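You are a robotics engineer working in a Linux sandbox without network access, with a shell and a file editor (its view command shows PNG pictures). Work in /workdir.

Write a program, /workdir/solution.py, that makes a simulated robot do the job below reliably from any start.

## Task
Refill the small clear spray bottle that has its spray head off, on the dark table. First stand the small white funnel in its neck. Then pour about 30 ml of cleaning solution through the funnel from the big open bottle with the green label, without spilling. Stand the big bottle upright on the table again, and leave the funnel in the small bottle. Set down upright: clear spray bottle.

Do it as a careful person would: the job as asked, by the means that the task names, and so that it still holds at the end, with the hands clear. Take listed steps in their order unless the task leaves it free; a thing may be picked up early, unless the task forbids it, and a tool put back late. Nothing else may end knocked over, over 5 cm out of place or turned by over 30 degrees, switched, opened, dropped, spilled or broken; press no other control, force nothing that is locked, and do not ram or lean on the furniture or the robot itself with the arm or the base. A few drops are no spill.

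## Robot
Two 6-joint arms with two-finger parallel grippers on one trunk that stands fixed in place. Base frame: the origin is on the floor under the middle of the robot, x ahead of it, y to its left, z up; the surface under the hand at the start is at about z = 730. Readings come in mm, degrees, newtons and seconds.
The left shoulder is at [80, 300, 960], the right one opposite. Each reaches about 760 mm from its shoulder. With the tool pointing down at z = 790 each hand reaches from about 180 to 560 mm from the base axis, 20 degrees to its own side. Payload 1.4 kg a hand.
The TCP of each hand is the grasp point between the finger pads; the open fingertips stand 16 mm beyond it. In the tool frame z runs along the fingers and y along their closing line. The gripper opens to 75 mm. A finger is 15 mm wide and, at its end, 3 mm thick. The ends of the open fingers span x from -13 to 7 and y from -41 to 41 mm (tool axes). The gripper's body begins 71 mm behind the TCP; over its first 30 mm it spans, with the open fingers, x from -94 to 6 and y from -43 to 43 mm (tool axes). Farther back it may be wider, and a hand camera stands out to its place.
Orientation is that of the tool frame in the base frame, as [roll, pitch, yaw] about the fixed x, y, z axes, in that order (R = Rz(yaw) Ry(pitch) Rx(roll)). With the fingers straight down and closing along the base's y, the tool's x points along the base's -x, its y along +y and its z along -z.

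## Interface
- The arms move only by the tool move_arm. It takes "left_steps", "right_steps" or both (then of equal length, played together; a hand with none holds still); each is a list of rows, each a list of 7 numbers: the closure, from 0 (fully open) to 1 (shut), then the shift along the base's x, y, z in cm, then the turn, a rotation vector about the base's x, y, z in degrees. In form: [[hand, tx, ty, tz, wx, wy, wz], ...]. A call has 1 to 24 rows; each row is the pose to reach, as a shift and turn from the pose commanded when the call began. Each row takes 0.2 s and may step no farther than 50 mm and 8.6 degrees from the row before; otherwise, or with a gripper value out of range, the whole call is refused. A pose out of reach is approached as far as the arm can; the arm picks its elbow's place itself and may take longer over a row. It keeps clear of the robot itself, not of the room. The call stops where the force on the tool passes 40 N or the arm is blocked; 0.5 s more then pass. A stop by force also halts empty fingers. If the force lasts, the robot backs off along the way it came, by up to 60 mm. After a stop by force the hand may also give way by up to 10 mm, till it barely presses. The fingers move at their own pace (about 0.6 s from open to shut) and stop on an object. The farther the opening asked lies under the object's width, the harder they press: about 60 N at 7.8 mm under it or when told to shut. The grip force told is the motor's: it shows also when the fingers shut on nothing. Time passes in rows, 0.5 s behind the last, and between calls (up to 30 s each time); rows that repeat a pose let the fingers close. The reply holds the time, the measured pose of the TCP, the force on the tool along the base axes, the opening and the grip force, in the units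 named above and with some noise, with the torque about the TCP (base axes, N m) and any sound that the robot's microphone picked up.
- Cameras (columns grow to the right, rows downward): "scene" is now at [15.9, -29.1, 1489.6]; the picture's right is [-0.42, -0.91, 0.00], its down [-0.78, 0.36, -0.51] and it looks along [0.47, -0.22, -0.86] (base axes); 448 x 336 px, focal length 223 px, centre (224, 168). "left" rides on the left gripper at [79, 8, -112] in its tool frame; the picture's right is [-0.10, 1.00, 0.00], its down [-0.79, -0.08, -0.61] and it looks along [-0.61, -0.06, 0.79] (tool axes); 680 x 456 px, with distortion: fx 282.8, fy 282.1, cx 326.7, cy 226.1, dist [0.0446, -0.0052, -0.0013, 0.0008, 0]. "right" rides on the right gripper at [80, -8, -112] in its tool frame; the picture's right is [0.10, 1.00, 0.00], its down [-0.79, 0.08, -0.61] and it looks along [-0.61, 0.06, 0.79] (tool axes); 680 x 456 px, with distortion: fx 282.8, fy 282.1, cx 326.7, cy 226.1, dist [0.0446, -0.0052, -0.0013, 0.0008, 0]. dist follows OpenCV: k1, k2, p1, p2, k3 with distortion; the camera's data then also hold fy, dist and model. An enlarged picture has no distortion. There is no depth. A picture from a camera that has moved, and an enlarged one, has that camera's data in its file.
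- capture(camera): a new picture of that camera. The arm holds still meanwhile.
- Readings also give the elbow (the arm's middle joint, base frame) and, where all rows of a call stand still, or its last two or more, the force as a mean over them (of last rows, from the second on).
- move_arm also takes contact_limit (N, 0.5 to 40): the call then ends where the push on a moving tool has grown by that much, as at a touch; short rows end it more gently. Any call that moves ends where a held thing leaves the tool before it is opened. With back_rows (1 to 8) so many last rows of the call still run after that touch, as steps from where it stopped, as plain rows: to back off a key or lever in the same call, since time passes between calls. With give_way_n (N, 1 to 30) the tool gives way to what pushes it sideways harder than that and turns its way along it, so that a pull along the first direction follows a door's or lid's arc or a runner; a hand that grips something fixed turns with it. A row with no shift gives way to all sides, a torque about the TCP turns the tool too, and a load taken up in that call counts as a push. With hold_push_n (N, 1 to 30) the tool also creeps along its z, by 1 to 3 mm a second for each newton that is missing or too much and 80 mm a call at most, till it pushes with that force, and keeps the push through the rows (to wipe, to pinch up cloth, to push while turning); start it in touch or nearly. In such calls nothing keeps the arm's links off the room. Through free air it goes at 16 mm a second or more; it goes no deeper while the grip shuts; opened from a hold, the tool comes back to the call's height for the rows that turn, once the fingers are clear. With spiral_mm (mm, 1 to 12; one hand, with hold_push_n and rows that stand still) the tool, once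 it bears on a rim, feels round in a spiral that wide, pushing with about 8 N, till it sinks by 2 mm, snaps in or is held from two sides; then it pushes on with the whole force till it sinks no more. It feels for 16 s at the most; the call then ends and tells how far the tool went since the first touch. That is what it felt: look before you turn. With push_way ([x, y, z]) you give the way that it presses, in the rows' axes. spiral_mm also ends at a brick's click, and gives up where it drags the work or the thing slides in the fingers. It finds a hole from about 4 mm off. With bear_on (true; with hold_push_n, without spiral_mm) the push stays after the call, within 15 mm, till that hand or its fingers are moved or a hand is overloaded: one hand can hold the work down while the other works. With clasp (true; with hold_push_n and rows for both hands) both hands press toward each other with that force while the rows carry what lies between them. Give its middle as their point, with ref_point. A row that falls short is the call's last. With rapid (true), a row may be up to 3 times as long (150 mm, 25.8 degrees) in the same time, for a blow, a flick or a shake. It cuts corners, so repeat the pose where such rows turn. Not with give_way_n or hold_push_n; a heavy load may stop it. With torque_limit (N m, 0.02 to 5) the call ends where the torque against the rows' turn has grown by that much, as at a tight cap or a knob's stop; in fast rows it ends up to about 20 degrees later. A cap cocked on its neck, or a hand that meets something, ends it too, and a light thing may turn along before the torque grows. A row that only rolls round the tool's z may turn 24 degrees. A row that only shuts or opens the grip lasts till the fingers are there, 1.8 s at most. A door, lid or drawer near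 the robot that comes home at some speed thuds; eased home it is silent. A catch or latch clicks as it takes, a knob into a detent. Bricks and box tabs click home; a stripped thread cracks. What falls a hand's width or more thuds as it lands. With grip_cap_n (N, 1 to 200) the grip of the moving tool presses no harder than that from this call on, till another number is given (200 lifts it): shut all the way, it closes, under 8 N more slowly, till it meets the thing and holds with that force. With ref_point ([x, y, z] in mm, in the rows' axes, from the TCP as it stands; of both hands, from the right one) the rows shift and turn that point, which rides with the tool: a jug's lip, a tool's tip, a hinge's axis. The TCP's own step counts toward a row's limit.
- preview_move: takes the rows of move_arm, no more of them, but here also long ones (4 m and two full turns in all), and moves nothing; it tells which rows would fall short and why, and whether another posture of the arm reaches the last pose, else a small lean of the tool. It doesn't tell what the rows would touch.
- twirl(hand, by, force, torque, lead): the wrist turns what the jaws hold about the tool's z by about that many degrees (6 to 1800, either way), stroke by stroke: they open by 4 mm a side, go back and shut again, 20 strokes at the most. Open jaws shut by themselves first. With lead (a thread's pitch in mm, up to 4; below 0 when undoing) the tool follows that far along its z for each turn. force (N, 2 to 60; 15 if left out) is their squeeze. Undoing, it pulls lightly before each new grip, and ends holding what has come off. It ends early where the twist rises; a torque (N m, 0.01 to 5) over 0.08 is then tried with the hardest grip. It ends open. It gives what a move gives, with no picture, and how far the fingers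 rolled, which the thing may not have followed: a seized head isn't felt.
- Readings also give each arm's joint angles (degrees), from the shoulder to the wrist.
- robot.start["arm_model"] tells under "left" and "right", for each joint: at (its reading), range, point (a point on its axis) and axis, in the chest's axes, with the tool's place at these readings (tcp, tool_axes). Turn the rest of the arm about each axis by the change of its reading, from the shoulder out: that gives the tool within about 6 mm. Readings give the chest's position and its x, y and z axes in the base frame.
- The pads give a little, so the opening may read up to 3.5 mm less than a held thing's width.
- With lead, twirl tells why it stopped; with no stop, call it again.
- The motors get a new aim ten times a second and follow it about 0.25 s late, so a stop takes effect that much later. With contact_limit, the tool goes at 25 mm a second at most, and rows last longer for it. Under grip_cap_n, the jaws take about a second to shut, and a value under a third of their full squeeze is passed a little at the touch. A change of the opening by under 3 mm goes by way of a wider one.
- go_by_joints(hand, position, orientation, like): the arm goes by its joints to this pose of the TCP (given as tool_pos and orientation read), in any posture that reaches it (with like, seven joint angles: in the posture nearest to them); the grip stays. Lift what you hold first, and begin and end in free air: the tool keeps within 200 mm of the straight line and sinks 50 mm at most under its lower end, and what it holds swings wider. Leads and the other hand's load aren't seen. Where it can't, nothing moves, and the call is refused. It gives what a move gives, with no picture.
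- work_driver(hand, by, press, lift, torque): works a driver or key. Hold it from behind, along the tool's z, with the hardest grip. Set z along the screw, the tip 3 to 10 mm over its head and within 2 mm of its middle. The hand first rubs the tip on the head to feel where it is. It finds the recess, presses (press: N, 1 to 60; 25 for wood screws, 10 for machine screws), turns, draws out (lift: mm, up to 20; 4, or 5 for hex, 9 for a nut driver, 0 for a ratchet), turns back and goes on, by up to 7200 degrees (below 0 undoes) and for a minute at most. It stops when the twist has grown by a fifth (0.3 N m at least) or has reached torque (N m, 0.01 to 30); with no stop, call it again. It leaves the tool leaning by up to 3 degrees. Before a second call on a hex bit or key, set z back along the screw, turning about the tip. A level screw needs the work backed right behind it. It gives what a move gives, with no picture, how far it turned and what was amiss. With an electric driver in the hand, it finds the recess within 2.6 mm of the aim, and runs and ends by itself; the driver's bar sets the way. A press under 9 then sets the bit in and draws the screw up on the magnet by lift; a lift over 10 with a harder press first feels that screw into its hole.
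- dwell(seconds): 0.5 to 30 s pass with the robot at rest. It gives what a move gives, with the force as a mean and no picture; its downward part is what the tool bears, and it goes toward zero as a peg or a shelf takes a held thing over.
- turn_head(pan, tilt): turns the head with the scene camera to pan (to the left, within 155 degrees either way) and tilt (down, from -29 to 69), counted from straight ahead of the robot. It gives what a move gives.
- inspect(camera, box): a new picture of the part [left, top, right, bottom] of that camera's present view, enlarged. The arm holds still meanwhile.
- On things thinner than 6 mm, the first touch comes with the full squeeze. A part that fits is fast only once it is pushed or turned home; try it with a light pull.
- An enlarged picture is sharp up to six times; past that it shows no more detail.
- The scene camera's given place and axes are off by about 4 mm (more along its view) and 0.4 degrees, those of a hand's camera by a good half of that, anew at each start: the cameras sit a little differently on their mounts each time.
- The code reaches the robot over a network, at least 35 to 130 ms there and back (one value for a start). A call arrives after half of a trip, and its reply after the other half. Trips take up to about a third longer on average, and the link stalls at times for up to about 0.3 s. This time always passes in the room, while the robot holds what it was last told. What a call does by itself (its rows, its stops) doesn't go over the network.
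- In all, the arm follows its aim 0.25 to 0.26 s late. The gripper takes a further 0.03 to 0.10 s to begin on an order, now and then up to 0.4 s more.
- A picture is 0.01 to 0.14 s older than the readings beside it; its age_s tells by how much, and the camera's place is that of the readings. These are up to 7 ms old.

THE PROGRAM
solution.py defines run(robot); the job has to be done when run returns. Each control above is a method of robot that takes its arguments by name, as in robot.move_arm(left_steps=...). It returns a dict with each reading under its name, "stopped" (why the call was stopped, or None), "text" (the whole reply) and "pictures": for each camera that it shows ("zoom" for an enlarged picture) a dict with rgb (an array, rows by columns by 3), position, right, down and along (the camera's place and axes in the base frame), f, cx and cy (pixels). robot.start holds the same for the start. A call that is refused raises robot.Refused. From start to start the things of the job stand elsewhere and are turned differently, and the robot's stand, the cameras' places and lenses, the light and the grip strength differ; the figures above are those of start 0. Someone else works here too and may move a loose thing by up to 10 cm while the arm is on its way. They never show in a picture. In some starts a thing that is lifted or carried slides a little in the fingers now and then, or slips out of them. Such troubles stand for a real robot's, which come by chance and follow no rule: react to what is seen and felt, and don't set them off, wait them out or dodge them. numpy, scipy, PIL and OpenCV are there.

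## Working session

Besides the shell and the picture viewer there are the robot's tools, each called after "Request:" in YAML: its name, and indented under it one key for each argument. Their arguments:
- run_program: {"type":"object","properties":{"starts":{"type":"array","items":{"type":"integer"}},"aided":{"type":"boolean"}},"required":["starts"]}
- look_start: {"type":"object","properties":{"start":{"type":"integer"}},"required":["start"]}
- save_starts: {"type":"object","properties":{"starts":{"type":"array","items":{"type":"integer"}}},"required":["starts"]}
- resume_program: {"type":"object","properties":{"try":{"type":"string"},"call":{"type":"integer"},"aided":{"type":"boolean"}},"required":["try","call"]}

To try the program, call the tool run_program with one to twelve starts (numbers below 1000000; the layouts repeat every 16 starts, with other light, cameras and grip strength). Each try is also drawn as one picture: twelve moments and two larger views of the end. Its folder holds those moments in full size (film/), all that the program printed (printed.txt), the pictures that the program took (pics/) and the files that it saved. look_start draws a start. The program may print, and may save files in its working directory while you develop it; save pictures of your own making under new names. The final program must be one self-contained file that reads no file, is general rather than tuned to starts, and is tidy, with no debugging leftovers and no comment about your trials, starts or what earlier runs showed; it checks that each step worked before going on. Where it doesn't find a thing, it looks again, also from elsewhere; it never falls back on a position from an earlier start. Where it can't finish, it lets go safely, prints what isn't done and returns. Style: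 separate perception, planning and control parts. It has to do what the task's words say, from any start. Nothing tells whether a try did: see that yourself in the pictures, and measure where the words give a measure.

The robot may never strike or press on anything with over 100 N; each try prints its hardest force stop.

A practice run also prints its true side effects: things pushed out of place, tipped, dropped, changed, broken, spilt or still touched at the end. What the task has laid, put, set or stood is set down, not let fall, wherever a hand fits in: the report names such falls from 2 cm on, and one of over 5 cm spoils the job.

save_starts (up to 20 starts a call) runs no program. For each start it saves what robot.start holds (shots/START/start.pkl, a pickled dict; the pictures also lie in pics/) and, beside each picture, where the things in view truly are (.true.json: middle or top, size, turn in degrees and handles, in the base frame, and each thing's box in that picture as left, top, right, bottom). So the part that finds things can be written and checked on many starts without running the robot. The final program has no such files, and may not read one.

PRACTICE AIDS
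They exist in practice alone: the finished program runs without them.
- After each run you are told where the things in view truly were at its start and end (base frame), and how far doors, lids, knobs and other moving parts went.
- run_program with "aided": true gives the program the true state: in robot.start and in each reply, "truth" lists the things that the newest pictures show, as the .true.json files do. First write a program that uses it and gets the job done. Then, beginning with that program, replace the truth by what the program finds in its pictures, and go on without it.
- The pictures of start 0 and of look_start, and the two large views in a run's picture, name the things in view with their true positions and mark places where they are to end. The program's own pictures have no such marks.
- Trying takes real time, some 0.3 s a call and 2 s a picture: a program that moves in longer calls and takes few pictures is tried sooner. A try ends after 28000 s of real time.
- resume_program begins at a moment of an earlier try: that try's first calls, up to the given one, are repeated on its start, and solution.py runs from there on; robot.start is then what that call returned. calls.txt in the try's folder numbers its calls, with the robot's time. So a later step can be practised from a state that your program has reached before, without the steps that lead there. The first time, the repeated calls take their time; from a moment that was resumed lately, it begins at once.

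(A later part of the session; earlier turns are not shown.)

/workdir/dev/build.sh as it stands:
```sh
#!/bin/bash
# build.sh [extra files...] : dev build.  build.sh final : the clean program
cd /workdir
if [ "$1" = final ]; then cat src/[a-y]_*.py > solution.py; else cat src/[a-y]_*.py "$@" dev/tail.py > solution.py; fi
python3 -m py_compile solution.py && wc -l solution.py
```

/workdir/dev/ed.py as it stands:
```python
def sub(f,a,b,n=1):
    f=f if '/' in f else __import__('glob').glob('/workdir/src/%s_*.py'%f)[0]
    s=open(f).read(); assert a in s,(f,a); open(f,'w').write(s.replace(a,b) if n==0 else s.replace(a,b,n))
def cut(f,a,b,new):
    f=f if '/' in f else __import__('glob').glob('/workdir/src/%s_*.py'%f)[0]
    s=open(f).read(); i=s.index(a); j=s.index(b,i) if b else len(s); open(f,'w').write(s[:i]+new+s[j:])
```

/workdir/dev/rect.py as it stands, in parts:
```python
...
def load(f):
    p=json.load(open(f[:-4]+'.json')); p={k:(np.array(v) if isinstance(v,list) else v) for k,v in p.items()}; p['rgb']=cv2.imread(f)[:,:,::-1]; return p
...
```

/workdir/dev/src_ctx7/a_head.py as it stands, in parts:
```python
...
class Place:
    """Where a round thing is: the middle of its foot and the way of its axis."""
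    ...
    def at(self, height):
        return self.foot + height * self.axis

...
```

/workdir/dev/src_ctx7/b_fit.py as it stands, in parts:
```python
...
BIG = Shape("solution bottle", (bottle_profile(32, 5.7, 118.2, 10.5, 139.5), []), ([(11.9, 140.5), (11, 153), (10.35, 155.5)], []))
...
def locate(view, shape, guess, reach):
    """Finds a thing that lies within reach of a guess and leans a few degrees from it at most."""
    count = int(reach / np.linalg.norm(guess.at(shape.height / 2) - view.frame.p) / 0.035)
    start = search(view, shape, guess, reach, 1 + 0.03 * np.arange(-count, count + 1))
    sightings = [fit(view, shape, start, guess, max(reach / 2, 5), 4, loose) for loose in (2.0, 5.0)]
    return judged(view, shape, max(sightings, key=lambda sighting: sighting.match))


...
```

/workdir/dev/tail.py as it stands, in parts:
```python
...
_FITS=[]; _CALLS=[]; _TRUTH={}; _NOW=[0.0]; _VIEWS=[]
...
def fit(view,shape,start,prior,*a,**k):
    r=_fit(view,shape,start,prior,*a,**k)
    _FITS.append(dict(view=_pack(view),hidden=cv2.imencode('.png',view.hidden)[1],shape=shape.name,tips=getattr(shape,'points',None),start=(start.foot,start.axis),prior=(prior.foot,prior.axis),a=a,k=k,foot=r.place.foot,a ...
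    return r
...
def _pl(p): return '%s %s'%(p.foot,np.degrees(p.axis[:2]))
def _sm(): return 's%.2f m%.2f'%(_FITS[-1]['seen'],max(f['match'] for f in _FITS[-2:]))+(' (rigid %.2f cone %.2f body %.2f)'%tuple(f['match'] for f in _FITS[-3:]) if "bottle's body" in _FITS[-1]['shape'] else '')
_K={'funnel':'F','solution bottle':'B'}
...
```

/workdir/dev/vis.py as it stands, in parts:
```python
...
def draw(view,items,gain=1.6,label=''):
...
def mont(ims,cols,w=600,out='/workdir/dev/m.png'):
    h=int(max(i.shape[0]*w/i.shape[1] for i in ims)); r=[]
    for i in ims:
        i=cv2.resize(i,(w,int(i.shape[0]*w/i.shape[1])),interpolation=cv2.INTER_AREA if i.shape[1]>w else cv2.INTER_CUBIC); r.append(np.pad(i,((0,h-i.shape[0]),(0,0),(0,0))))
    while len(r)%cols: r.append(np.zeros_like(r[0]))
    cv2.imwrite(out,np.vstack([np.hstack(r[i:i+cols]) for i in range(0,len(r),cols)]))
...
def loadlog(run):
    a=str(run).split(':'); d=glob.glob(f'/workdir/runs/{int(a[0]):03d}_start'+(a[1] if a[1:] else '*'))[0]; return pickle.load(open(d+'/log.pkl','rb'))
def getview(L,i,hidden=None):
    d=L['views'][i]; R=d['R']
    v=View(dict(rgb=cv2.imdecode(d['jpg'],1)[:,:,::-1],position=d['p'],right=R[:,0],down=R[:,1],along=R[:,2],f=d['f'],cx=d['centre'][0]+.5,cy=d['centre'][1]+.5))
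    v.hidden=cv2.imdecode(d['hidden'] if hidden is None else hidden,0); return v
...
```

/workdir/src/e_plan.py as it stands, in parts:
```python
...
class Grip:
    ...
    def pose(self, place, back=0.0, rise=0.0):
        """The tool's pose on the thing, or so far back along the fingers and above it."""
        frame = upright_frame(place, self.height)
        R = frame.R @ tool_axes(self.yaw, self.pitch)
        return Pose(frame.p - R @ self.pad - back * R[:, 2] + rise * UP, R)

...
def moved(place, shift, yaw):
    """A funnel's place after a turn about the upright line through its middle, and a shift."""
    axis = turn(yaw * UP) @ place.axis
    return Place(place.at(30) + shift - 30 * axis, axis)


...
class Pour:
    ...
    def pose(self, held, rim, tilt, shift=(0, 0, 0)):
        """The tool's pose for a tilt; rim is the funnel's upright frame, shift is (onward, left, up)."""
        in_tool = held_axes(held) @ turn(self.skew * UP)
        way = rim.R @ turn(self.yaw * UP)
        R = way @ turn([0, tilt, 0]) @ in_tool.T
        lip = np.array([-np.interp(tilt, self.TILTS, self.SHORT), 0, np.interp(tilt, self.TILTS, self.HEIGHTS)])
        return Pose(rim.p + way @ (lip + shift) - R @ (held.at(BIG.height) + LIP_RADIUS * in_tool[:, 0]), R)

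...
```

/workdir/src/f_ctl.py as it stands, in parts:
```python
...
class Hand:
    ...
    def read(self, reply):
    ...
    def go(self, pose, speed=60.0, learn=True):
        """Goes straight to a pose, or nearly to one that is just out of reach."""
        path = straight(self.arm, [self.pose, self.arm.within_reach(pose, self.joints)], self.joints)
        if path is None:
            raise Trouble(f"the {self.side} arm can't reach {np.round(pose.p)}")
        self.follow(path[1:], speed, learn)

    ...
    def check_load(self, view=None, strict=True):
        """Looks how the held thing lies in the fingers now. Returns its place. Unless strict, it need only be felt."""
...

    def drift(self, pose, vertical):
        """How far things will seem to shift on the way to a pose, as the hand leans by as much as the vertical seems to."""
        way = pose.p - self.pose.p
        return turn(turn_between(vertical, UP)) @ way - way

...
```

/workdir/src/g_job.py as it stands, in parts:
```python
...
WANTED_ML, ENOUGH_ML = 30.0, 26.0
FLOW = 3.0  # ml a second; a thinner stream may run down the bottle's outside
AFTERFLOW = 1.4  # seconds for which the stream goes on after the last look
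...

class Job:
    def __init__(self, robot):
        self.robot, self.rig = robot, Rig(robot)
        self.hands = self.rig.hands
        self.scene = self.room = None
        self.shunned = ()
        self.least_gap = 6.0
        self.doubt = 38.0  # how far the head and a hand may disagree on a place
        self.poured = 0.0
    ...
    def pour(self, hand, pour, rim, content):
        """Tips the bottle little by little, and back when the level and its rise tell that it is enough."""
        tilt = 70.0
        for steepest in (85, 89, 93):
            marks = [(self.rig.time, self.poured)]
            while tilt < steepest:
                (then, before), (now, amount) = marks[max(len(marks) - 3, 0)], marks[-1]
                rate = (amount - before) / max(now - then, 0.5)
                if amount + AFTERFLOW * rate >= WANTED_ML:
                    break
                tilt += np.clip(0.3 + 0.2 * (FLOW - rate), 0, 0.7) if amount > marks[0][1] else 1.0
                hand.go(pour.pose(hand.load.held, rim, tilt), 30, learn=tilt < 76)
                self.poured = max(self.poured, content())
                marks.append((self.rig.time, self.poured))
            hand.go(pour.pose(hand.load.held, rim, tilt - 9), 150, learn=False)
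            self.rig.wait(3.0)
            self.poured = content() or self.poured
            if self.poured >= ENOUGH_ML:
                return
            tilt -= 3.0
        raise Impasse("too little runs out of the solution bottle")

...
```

View /workdir/dev/m.png

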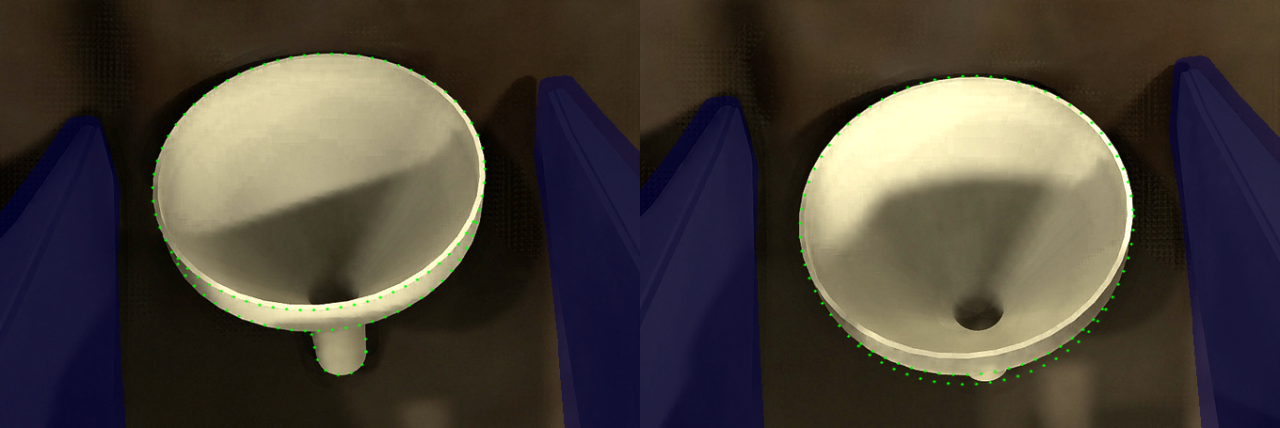

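```bash
cd /workdir && python3 - <<'EOF'
exec(open('dev/ed.py').read())
sub('b','''    sightings = [fit(view, shape, start, guess, max(reach / 2, 5), 4, loose) for loose in (2.0, 5.0)]
''','''    sightings = [fit(view, shape, place, guess, max(reach / 2, 5), 4, loose) for place, loose in ((start, 2.0), (start, 5.0), (guess, 4.0))]
''')
sub('g','''                (then, before), (now, amount) = marks[max(len(marks) - 3, 0)], marks[-1]
                rate = (amount - before) / max(now - then, 0.5)
                if amount + AFTERFLOW * rate >= WANTED_ML:
                    break
                tilt += np.clip(0.3 + 0.2 * (FLOW - rate), 0, 0.7) if amount > marks[0][1] else 1.0
                hand.go(pour.pose(hand.load.held, rim, tilt), 30, learn=tilt < 76)
                self.poured = max(self.poured, content())
                marks.append((self.rig.time, self.poured))
''','''                rate, amount = trend(marks[-4:])
                if amount + AFTERFLOW * rate >= WANTED_ML:
                    break
                tilt += np.clip(0.3 + 0.2 * (FLOW - rate), 0, 0.7) if self.poured > marks[0][1] else 1.0
                hand.go(pour.pose(hand.load.held, rim, tilt), 30, learn=tilt < 76)
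                hand.notice_slide()
                self.poured = max(self.poured, content())
                marks.append((self.rig.time, self.poured))
''')
sub('g','''class Job:''','''def trend(marks):
    """The rate and the latest value of a line through some (time, value) marks."""
    times, values = np.transpose(marks)
    return np.polyfit(times - times[-1], values, 1) if len(marks) > 1 else (0.0, values[0])


class Job:''')
sub('f','''    def drift(self''','''    def notice_slide(self):
        """Takes a new place of the held thing only where its top has clearly moved."""
        held, top = self.load.held, self.load.shape.height
        self.check_load(strict=False)
        if np.linalg.norm(self.load.held.at(top) - held.at(top)) < 3.0:
            self.load.held = held

    def drift(self''')
sub('dev/tail.py',"for f in _FITS[-2:]))+","for f in _FITS[-3:]))+")
EOF
dev/build.sh
```

```text
1905 solution.py
```

Request:
run_program:
  starts: [66,75,67,76]
  aided: true

```text
start 66: the program ran to its end; ended at 303 s after 224 calls; force stops 0; side effects: none; picture: runs/028_start66/film.png
truly, at the start (base frame, mm): small white funnel middle [274.0, 26.0, 760.0], turned -159.0 degrees; white-topped spray bottle middle [422.0, -76.0, 777.0], turned -60.0 degrees; solution bottle middle [780.0, -278.0, 808.0], turned -113.0 degrees; dark table top [600.0, 242.0, 730.0], turned 180.0 degrees; pink spray button middle [533.0, -151.0, 837.0], slid to -0.0 (shut 0.0, open 5.0); white spray button middle [427.0, -219.0, 740.0], slid to -0.0 (shut 0.0, open 5.0); white spray head middle [457.0, -208.0, 740.0], turned 111.0 degrees; pink spray head middle [533.0, -151.0, 805.0], turned -140.0 degrees; pink-topped spray bottle middle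 [533.0, -151.0, 776.0], turned -140.0 degrees; dip tube of the white head middle [504.0, -188.0, 736.0], turned to 0.4 degrees (shut -32.0, open 32.0); purple spray button middle [589.0, -142.0, 837.0], slid to -0.0 (shut 0.0, open 5.0); dip tube of the pink head middle [536.0, -149.0, 756.0], turned to -0.1 degrees (shut -32.0, open 32.0); purple spray head middle [589.0, -142.0, 805.0], turned -30.0 degrees; blue spray button middle [470.0, 600.0, 837.0], slid to -0.0 (shut 0.0, open 5.0); blue spray head middle [470.0, 600.0, 805.0], turned 0.0 degrees; purple-topped spray bottle middle [589.0, -142.0, 776.0], turned -30.0 degrees
truly, at the end (base frame, mm): small white funnel middle [422.0, -76.0, 828.0], turned -60.0 degrees; white-topped spray bottle middle [422.0, -76.0, 777.0], turned -60.0 degrees; solution bottle middle [776.0, -275.0, 808.0], turned -112.0 degrees; dark table top [600.0, 242.0, 730.0], turned 180.0 degrees; white spray button middle [427.0, -219.0, 740.0], slid to -0.0 (shut 0.0, open 5.0); white spray head middle [457.0, -208.0, 740.0], turned 111.0 degrees; pink spray button middle [533.0, -151.0, 837.0], slid to -0.0 (shut 0.0, open 5.0); pink spray head middle [533.0, -151.0, 805.0], turned -140.0 degrees
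truly, parts that move: pink spray button slides from 0 (shut) to 5 (open) mm: -0 at the start, -0 to -0 on the way, -0 at the end; white spray button slides from 0 (shut) to 5 (open) mm: -0 at the start, -0 to -0 on the way, -0 at the end; dip tube of the white head turns from -32 (shut) to 32 (open) degrees: 0.4 at the start, 0.4 to 0.4 on the way, 0.4 at the end; purple spray button slides from 0 (shut) to 5 (open) mm: -0 at the start, -0 to -0 on the way, -0 at the end; dip tube of the pink head turns from -32 (shut) to 32 (open) degrees: -0.1 at the start, -0.1 to -0.1 on the way, -0.1 at the end; blue spray button slides from 0 (shut) to 5 (open) mm: -0 at the start, -0 to -0 on the way, -0 at the end; dip tube of the purple head turns from -32 (shut) to 32 (open) degrees: -0.1 at the start, -0.1 to -0.1 on the way, -0.1 at the end; flip lid of the solution bottle turns from 0 (shut) to 150 (open) degrees: -0 at the start, -0 to -0 on the way, -0 at the end
Trouble: the funnel isn't where it was.
Done: the funnel stands in the spray bottle, which holds about 32 ml.
real 977 cpu 103

start 75: the program ran to its end; ended at 273 s after 208 calls; force stops 0; side effects: none; picture: runs/028_start75/film.png
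truly, at the start (base frame, mm): small white funnel middle [588.0, 36.0, 760.0], turned -113.0 degrees; white-topped spray bottle middle [564.0, -82.0, 777.0], turned -1.0 degrees; solution bottle middle [753.0, -231.0, 808.0], turned 94.0 degrees; dark table top [600.0, 242.0, 730.0], turned 180.0 degrees; blue spray button middle [470.0, 600.0, 837.0], slid to -0.0 (shut 0.0, open 5.0); blue spray head middle [470.0, 600.0, 805.0], turned 0.0 degrees; white spray button middle [522.0, -310.0, 740.0], slid to -0.0 (shut 0.0, open 5.0); pink spray button middle [625.0, -231.0, 837.0], slid to -0.0 (shut 0.0, open 5.0); white spray head middle [552.0, -302.0, 740.0], turned 104.0 degrees; pink spray head middle [625.0, -231.0, 805.0], turned -140.0 degrees; blue-topped spray bottle middle [470.0, 600.0, 776.0], turned 0.0 degrees; pink-topped spray bottle middle [625.0, -231.0, 776.0], turned -140.0 degrees
truly, at the end (base frame, mm): small white funnel middle [564.0, -82.0, 828.0], turned -115.0 degrees; white-topped spray bottle middle [564.0, -82.0, 777.0], turned -1.0 degrees; solution bottle middle [752.0, -229.0, 808.0], turned 95.0 degrees; dark table top [600.0, 242.0, 730.0], turned 180.0 degrees
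truly, parts that move: blue spray button slides from 0 (shut) to 5 (open) mm: -0 at the start, -0 to -0 on the way, -0 at the end; white spray button slides from 0 (shut) to 5 (open) mm: -0 at the start, -0 to -0 on the way, -0 at the end; pink spray button slides from 0 (shut) to 5 (open) mm: -0 at the start, -0 to -0 on the way, -0 at the end; flip lid of the solution bottle turns from 0 (shut) to 150 (open) degrees: -0 at the start, -0 to -0 on the way, -0 at the end; purple spray button slides from 0 (shut) to 5 (open) mm: -0 at the start, -0 to -0 on the way, -0 at the end; dip tube of the pink head turns from -32 (shut) to 32 (open) degrees: -0.1 at the start, -0.1 to -0.1 on the way, -0.1 at the end; dip tube of the purple head turns from -32 (shut) to 32 (open) degrees: -0.1 at the start, -0.1 to -0.1 on the way, -0.1 at the end; dip tube of the white head turns from -32 (shut) to 32 (open) degrees: -0.1 at the start, -0.1 to -0.1 on the way, -0.1 at the end
Trouble: the solution bottle isn't where it was.
Done: the funnel stands in the spray bottle, which holds about 31 ml.
real 865 cpu 84

start 67: the program ran to its end; ended at 219 s after 180 calls; force stops 0; side effects: none; picture: runs/028_start67/film.png
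truly, at the start (base frame, mm): small white funnel middle [362.0, 208.0, 760.0], turned 26.0 degrees; white-topped spray bottle middle [451.0, 3.0, 777.0], turned 51.0 degrees; solution bottle middle [476.0, 317.0, 808.0], turned 151.0 degrees; dark table top [253.0, 595.0, 730.0], turned -135.0 degrees; pink spray button middle [450.0, 124.0, 837.0], slid to -0.0 (shut 0.0, open 5.0); pink spray head middle [450.0, 124.0, 805.0], turned -95.0 degrees; purple spray button middle [485.0, 170.0, 837.0], slid to -0.0 (shut 0.0, open 5.0); purple spray head middle [485.0, 170.0, 805.0], turned 15.0 degrees; pink-topped spray bottle middle [450.0, 124.0, 776.0], turned -95.0 degrees; white spray button middle [366.0, 41.0, 740.0], slid to -0.0 (shut 0.0, open 5.0); dip tube of the white head middle [399.0, 117.0, 737.0], turned to 0.3 degrees (shut -32.0, open 32.0); dip tube of the pink head middle [451.0, 127.0, 756.0], turned to -0.1 degrees (shut -32.0, open 32.0); white spray head middle [378.0, 70.0, 740.0], turned -22.0 degrees; purple-topped spray bottle middle [485.0, 170.0, 776.0], turned 15.0 degrees; dip tube of the purple head middle [483.0, 166.0, 756.0], turned to -0.1 degrees (shut -32.0, open 32.0)
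truly, at the end (base frame, mm): small white funnel middle [451.0, 3.0, 828.0], turned 11.0 degrees; white-topped spray bottle middle [451.0, 3.0, 777.0], turned 51.0 degrees; solution bottle middle [477.0, 318.0, 808.0], turned 148.0 degrees; dark table top [253.0, 595.0, 730.0], turned -135.0 degrees; pink spray button middle [450.0, 124.0, 837.0], slid to -0.0 (shut 0.0, open 5.0); purple spray button middle [485.0, 170.0, 837.0], slid to -0.0 (shut 0.0, open 5.0); pink spray head middle [450.0, 124.0, 805.0], turned -95.0 degrees; purple spray head middle [485.0, 170.0, 805.0], turned 15.0 degrees; pink-topped spray bottle middle [450.0, 124.0, 776.0], turned -95.0 degrees; dip tube of the white head middle [399.0, 117.0, 737.0], turned to 0.3 degrees (shut -32.0, open 32.0); purple-topped spray bottle middle [485.0, 170.0, 776.0], turned 15.0 degrees; dip tube of the pink head middle [451.0, 127.0, 756.0], turned to -0.1 degrees (shut -32.0, open 32.0); dip tube of the purple head middle [483.0, 166.0, 756.0], turned to -0.1 degrees (shut -32.0, open 32.0)
truly, parts that move: pink spray button slides from 0 (shut) to 5 (open) mm: -0 at the start, -0 to -0 on the way, -0 at the end; purple spray button slides from 0 (shut) to 5 (open) mm: -0 at the start, -0 to -0 on the way, -0 at the end; white spray button slides from 0 (shut) to 5 (open) mm: -0 at the start, -0 to -0 on the way, -0 at the end; dip tube of the white head turns from -32 (shut) to 32 (open) degrees: 0.3 at the start, 0.3 to 0.3 on the way, 0.3 at the end; dip tube of the pink head turns from -32 (shut) to 32 (open) degrees: -0.1 at the start, -0.1 to -0.1 on the way, -0.1 at the end; dip tube of the purple head turns from -32 (shut) to 32 (open) degrees: -0.1 at the start, -0.1 to -0.1 on the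 way, -0.1 at the end; flip lid of the solution bottle turns from 0 (shut) to 150 (open) degrees: -0 at the start, -0 to -0 on the way, -0 at the end
Done: the funnel stands in the spray bottle, which holds about 33 ml.
real 792 cpu 57

start 76: the program ran to its end; ended at 199 s after 179 calls; force stops 0; side effects: none; picture: runs/028_start76/film.png
truly, at the start (base frame, mm): small white funnel middle [358.0, 188.0, 760.0], turned 158.0 degrees; white-topped spray bottle middle [483.0, 66.0, 777.0], turned -79.0 degrees; solution bottle middle [528.0, 299.0, 808.0], turned -23.0 degrees; dark table top [253.0, 595.0, 730.0], turned -135.0 degrees; pink spray button middle [473.0, 146.0, 837.0], slid to -0.0 (shut 0.0, open 5.0); pink spray head middle [473.0, 146.0, 805.0], turned -95.0 degrees; purple spray button middle [508.0, 192.0, 837.0], slid to -0.0 (shut 0.0, open 5.0); purple spray head middle [508.0, 192.0, 805.0], turned 15.0 degrees; dip tube of the white head middle [410.0, 126.0, 736.0], turned to 0.1 degrees (shut -32.0, open 32.0); pink-topped spray bottle middle [473.0, 146.0, 776.0], turned -95.0 degrees; white spray button middle [383.0, 48.0, 740.0], slid to -0.0 (shut 0.0, open 5.0); white spray head middle [393.0, 78.0, 740.0], turned 161.0 degrees; dip tube of the pink head middle [474.0, 150.0, 756.0], turned to -0.1 degrees (shut -32.0, open 32.0); purple-topped spray bottle middle [508.0, 192.0, 776.0], turned 15.0 degrees; dip tube of the purple head middle [506.0, 189.0, 756.0], turned to -0.1 degrees (shut -32.0, open 32.0)
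truly, at the end (base frame, mm): small white funnel middle [483.0, 66.0, 828.0], turned 172.0 degrees; white-topped spray bottle middle [483.0, 66.0, 777.0], turned -79.0 degrees; solution bottle middle [533.0, 296.0, 808.0], turned -24.0 degrees; dark table top [253.0, 595.0, 730.0], turned -135.0 degrees; pink spray button middle [473.0, 146.0, 837.0], slid to -0.0 (shut 0.0, open 5.0); purple spray button middle [508.0, 192.0, 837.0], slid to -0.0 (shut 0.0, open 5.0); pink spray head middle [473.0, 146.0, 805.0], turned -95.0 degrees; purple spray head middle [508.0, 192.0, 805.0], turned 15.0 degrees; pink-topped spray bottle middle [473.0, 146.0, 776.0], turned -95.0 degrees; dip tube of the white head middle [410.0, 126.0, 736.0], turned to 0.1 degrees (shut -32.0, open 32.0); purple-topped spray bottle middle [508.0, 192.0, 776.0], turned 15.0 degrees; dip tube of the pink head middle [474.0, 150.0, 756.0], turned to -0.1 degrees (shut -32.0, open 32.0)
truly, parts that move: pink spray button slides from 0 (shut) to 5 (open) mm: -0 at the start, -0 to -0 on the way, -0 at the end; purple spray button slides from 0 (shut) to 5 (open) mm: -0 at the start, -0 to -0 on the way, -0 at the end; dip tube of the white head turns from -32 (shut) to 32 (open) degrees: 0.1 at the start, 0.1 to 0.1 on the way, 0.1 at the end; white spray button slides from 0 (shut) to 5 (open) mm: -0 at the start, -0 to -0 on the way, -0 at the end; dip tube of the pink head turns from -32 (shut) to 32 (open) degrees: -0.1 at the start, -0.1 to -0.1 on the way, -0.1 at the end; dip tube of the purple head turns from -32 (shut) to 32 (open) degrees: -0.1 at the start, -0.1 to -0.1 on the way, -0.1 at the end; flip lid of the solution bottle turns from 0 (shut) to 150 (open) degrees: -0 at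 the start, -0 to -0 on the way, -0 at the end
Done: the funnel stands in the spray bottle, which holds about 32 ml.
real 738 cpu 60
```

```bash
cd /workdir && cat > dev/lg.sh <<'EOF'
#!/bin/bash
# lg.sh folder : short log (no insertion/pour detail)
grep -v " held \| tip \| level \| travel \|calibrate" /workdir/runs/$1/log.txt | sed 's/np.float64//g; s/, pad=([^)]*)//g; s/ bottle//g; s/ f[0-9]* v/ v/' | cut -c1-${2:-170}
echo "tips: $(grep -c ' tip ' /workdir/runs/$1/log.txt) levels: $(grep ' level ' /workdir/runs/$1/log.txt | awk '{printf "%s/%s ",$6,$NF}')"
EOF
chmod +x dev/lg.sh; dev/lg.sh 028_start66; dev/lg.sh 028_start75
```

```text
  6.2 #10 v2 survey [('funnel', [275.0, 25.0]), ('spray', [421.0, -78.0]), ('solution', [778.0, -282.0]), ('capped', [532.0, -153.0]), ('capped', [589.0, -145.0])]
  6.2 #10 v2 plan ['right', '27 Grip(yaw=(75), pitch=70, height=57.0)', '28 30']
 33.7 #14 v4 sight right funnel [277.8  18.  728.6] [0.7 2.2] s1.00 m0.95 F[274, 26, 760] t0
Trouble: the funnel isn't where it was.
 45.3 #27 v8 survey [('spray', [421.0, -78.0]), ('funnel', [382.0, 93.0]), ('solution', [778.0, -282.0]), ('capped', [532.0, -153.0]), ('capped', [589.0, -145.0])]
 45.3 #27 v8 plan ['left', '6 Grip(yaw=(-147.51593406824531), pitch=55, height=57.0)', '28 -45']
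 87.7 #32 v10 sight left funnel [376.8  90.8 731.6] [-44.5 -29.3] s1.00 m0.78 F[359, 79, 746] t69
 90.1 #34 v11 sight left funnel [377.3  93.5 732.5] [-44.4 -29.5] s1.00 m0.95 F[359, 79, 746] t69
 91.8 #36 v12 sight left funnel [376.9  94.2 733.3] [-44.4 -29.4] s1.00 m0.94 F[359, 79, 746] t69
 93.2 #38 v13 sight left funnel [376.8  95.2 733.4] [-44.4 -29.5] s1.00 m0.93 F[359, 79, 746] t69
141.4 #84 v30 survey [('spray with the funnel', [422.0, -78.0]), ('solution', [778.0, -282.0]), ('capped', [532.0, -153.0]), ('capped', [589.0, -145.0])]
141.4 #84 v30 plan ['right', '17 Grip(yaw=(0), pitch=17, height=108)', '26 Pour(yaw=(-45), skew=-15)', '29 (array([524.4, 303.2, 913.6]),)']
164.5 #87 v31 sight left spray with the funnel [426.6 -79.  734.9] [0.5 0.7] s1.00 m0.86 (rigid 0.55 cone 0.86 body 0.85) S[422, -76, 777] t0
169.6 #89 v32 sight right solution [ 775.2 -280.9  713.6] [2.7 2.7] s1.00 m0.63 B[780, -278, 808] t0
173.6 #91 v33 sight right solution [ 781.3 -284.4  716. ] [3.3 2.1] s0.41 m0.66 B[780, -278, 808] t0
175.4 #93 v34 sight right solution [ 784.5 -287.   716.7] [2.  3.4] s0.59 m0.71 B[780, -278, 808] t0
177.3 #95 v35 sight right solution [ 782.7 -285.8  718. ] [3.8 3.6] s0.64 m0.65 B[780, -278, 808] t0
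180.3 #97 v36 sight right solution [ 781.5 -281.7  721.5] [5.8 3.1] s0.55 m0.62 B[780, -278, 808] t0
182.5 #99 v37 sight right solution [ 784.1 -281.8  721.3] [4.7 3.2] s0.61 m0.70 B[780, -278, 808] t0
188.1 #103 v38    go err [ -3.8  -0.2 -18.4] [-0.   1.5  0. ]
190.2 #104 v38    go err [-0.3 -1.2 -9.7] [0.  0.9 0.1]
204.3 #111 v41    go err [-2.5 -2.  10.5] [ 0.1 -0.5 -0.1]
211.8 #119 v46 rim [427.2 -83.7 856.2] [2.4 2.4] F[422, -76, 828] t0 centre-rim [-59.9  63.   33.1]
211.8 #120 v47 sight left spray with the funnel [426.1 -80.1 734.7] [0.4 0.4] s1.00 m0.91 (rigid 0.84 cone 0.91 body 0.87) S[422, -76, 777] t0
276.3 #206 v99    go err [-11.4  -0.    5.7] [ 0.  -0.5  0.3]
287.8 #212 v100    go err [-0.8  0.5 -7.1] [-0.3  1.2 -0.1]
302.1 #224 v102 survey [('solution', [774.0, -278.0]), ('capped', [532.0, -153.0]), ('capped', [589.0, -145.0]), ('spray with the funnel', [421.0, -78.0])]
Done: the funnel stands in the spray, which holds about 32 ml.
tips: 14 levels: 0.0/t69 0.0/t71 0.0/t71 0.0/t72 0.0/t73 0.0/t74 0.0/t75 0.0/t76 0.0/t77 0.0/t78 4.25/t79 4.75/t80 8.5/t81 13.0/t81 18.0/t82 22.25/t82 28.0/t83 30.75/t83 36.5/t83 39.0/t75 39.25/t81 39.5/t82 39.75/t83 41.5/t83 44.25/t84 47.0/t76 
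  6.1 #13 v2 survey [('solution', [757.0, -226.0]), ('spray', [566.0, -77.0]), ('capped', [627.0, -226.0]), ('capped', [685.0, -218.0]), ('funnel', [591.0, 41.0])]
  6.1 #13 v2 plan ['right', '23 Grip(yaw=(30), pitch=48, height=57.0)', '28 30']
 34.3 #17 v4 sight right funnel [589.6  44.2 737.8] [-0.4 -0.4] s1.00 m0.91 F[588, 36, 760] t0
 36.6 #19 v5 sight right funnel [590.1  43.5 736.8] [-0.9 -0.8] s1.00 m0.94 F[588, 36, 760] t0
 38.6 #21 v6 sight right funnel [590.7  40.7 737.3] [-1.  -0.6] s1.00 m0.88 F[588, 36, 760] t0
 40.4 #23 v7 sight right funnel [590.5  40.  736.4] [-1.2 -0.8] s1.00 m0.92 F[588, 36, 760] t0
 41.7 #25 v8 sight right funnel [590.5  40.3 737.3] [-1.2 -0.8] s1.00 m0.93 F[588, 36, 760] t0
 47.2 #29 v9    go err [-2.  -1.4 -8.4] [-0.5  0.7 -0.1]
 49.0 #30 v9    go err [-3.4 -1.7 -8.5] [-0.5  0.8  0.5]
 53.4 #33 v10    go err [-1.9 -1.2 -7.5] [-0.4  0.6  0. ]
 82.0 #69 v23 survey [('solution', [757.0, -226.0]), ('capped', [627.0, -226.0]), ('capped', [685.0, -218.0]), ('spray with the funnel', [566.0, -77.0])]
 82.0 #69 v23 plan ['right', '1 Grip(yaw=(-20), pitch=25, height=100)', '9 Pour(yaw=(75), skew=45)', '31 (array([287.1, 202.2, 913.6]),)']
103.0 #71 v24 sight left spray with the funnel [549.  -73.4 699.7] [ 6.  -0.1] s0.83 m0.90 (rigid 0.23 cone 0.86 body 0.90) S[564, -82, 777] t0
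108.7 #73 v25 sight right solution [ 757.9 -225.2  736.4] [-0.6 -0.3] s1.00 m0.71 B[753, -231, 808] t0
112.5 #75 v26 sight right solution [ 754.7 -232.8  736.2] [ 2.  -0.5] s0.51 m0.61 B[753, -231, 808] t0
114.5 #77 v27 sight right solution [ 754.  -232.8  737.3] [ 2.9 -0.5] s0.70 m0.51 B[753, -231, 808] t0
Trouble: the solution isn't where it was.
120.5 #81 v29    go err [-1.4 -0.7 -8.5] [-0.2  0.5  0.3]
131.5 #95 v31 survey [('solution', [757.0, -226.0]), ('capped', [627.0, -226.0]), ('capped', [685.0, -218.0]), ('spray with the funnel', [566.0, -77.0])]
131.5 #95 v31 plan ['right', '1 Grip(yaw=(25), pitch=25, height=110)', '8 Pour(yaw=(-60), skew=-45)', '24 (array([224.4, 120.5, 913.6]),)']
152.8 #97 v32 sight left spray with the funnel [554.1 -68.3 698.9] [ 5.  -0.7] s0.78 m0.89 (rigid 0.15 cone 0.86 body 0.89) S[564, -82, 777] t0
157.9 #99 v33 sight right solution [ 759.  -231.5  737.2] [-1.6  0.9] s1.00 m0.68 B[753, -231, 808] t0
161.9 #101 v34 sight right solution [ 754.1 -234.   737.7] [1.1 2.2] s0.45 m0.77 B[753, -231, 808] t0
163.7 #103 v35 sight right solution [ 755.7 -233.3  737.6] [-0.1  2.1] s0.64 m0.65 B[753, -231, 808] t0
165.6 #105 v36 sight right solution [ 756.2 -231.9  737.9] [-0.4  1.6] s0.68 m0.67 B[753, -231, 808] t0
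167.6 #107 v37 sight right solution [ 756.  -231.8  738. ] [-1.   1.4] s0.64 m0.72 B[753, -231, 808] t0
172.8 #111 v38    go err [ -3.   -1.8 -15.7] [ 0.1  1.5 -0.3]
196.6 #122 v42 rim [566.4 -80.3 864. ] [-1.6 -0.9] F[564, -82, 828] t1 centre-rim [-42.8  75.3  32.8]
196.6 #123 v43 sight left spray with the funnel [554.7 -67.5 698.7] [ 5.3 -0.9] s1.00 m0.87 (rigid 0.81 cone 0.87 body 0.85) S[564, -82, 777] t0
272.4 #208 v85 survey [('solution', [756.0, -223.0]), ('capped', [627.0, -226.0]), ('capped', [685.0, -218.0]), ('spray with the funnel', [565.0, -77.0])]
Done: the funnel stands in the spray, which holds about 31 ml.
tips: 12 levels: 0.0/t71 0.0/t72 0.0/t73 0.0/t74 0.0/t75 0.0/t76 0.0/t77 0.0/t78 0.0/t79 5.25/t80 8.0/t81 12.0/t81 18.25/t82 23.75/t82 30.75/t83 33.5/t83 38.25/t83 41.25/t84 46.25/t75 
```

```bash
cd /workdir && cat dev/sf.py; python3 - <<'EOF'
exec(open('/workdir/dev/vis.py').read())
ims=[]
for run,vs in (('28:75',(25,26,27,28,29,37)),('28:66',(32,34,37))):
  L=loadlog(run)
  for vi in vs:
    Fs=[f for f in L['fits'] if f['view']==vi and f['shape']==BIG.name]
    if not Fs: continue
    F=max(Fs,key=lambda f:f['match']); v=getview(L,vi,F['hidden'])
    ims.append(draw(v,[(BIG,Place(F['foot'],F['axis']),(0,0,255))],1.3,'%s v%d m%.2f'%(run,vi,F['match'])))
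mont(ims,3,560)
EOF
```

```text
# sf.py run cols width idx...  : show fits (idx) or views (vN)
exec(open('/workdir/dev/vis.py').read())
L=loadlog(sys.argv[1]); ims=[]
for a in sys.argv[4:]:
    if a[0]=='v':
        v=getview(L,int(a[1:])); v.hidden[:]=0; ims.append(draw(v,[],1.3,a+' t%.0f'%L['views'][int(a[1:])]['t']))
    else: ims+=showfits(L,[int(a)])
mont(ims,int(sys.argv[2]),int(sys.argv[3]))
```

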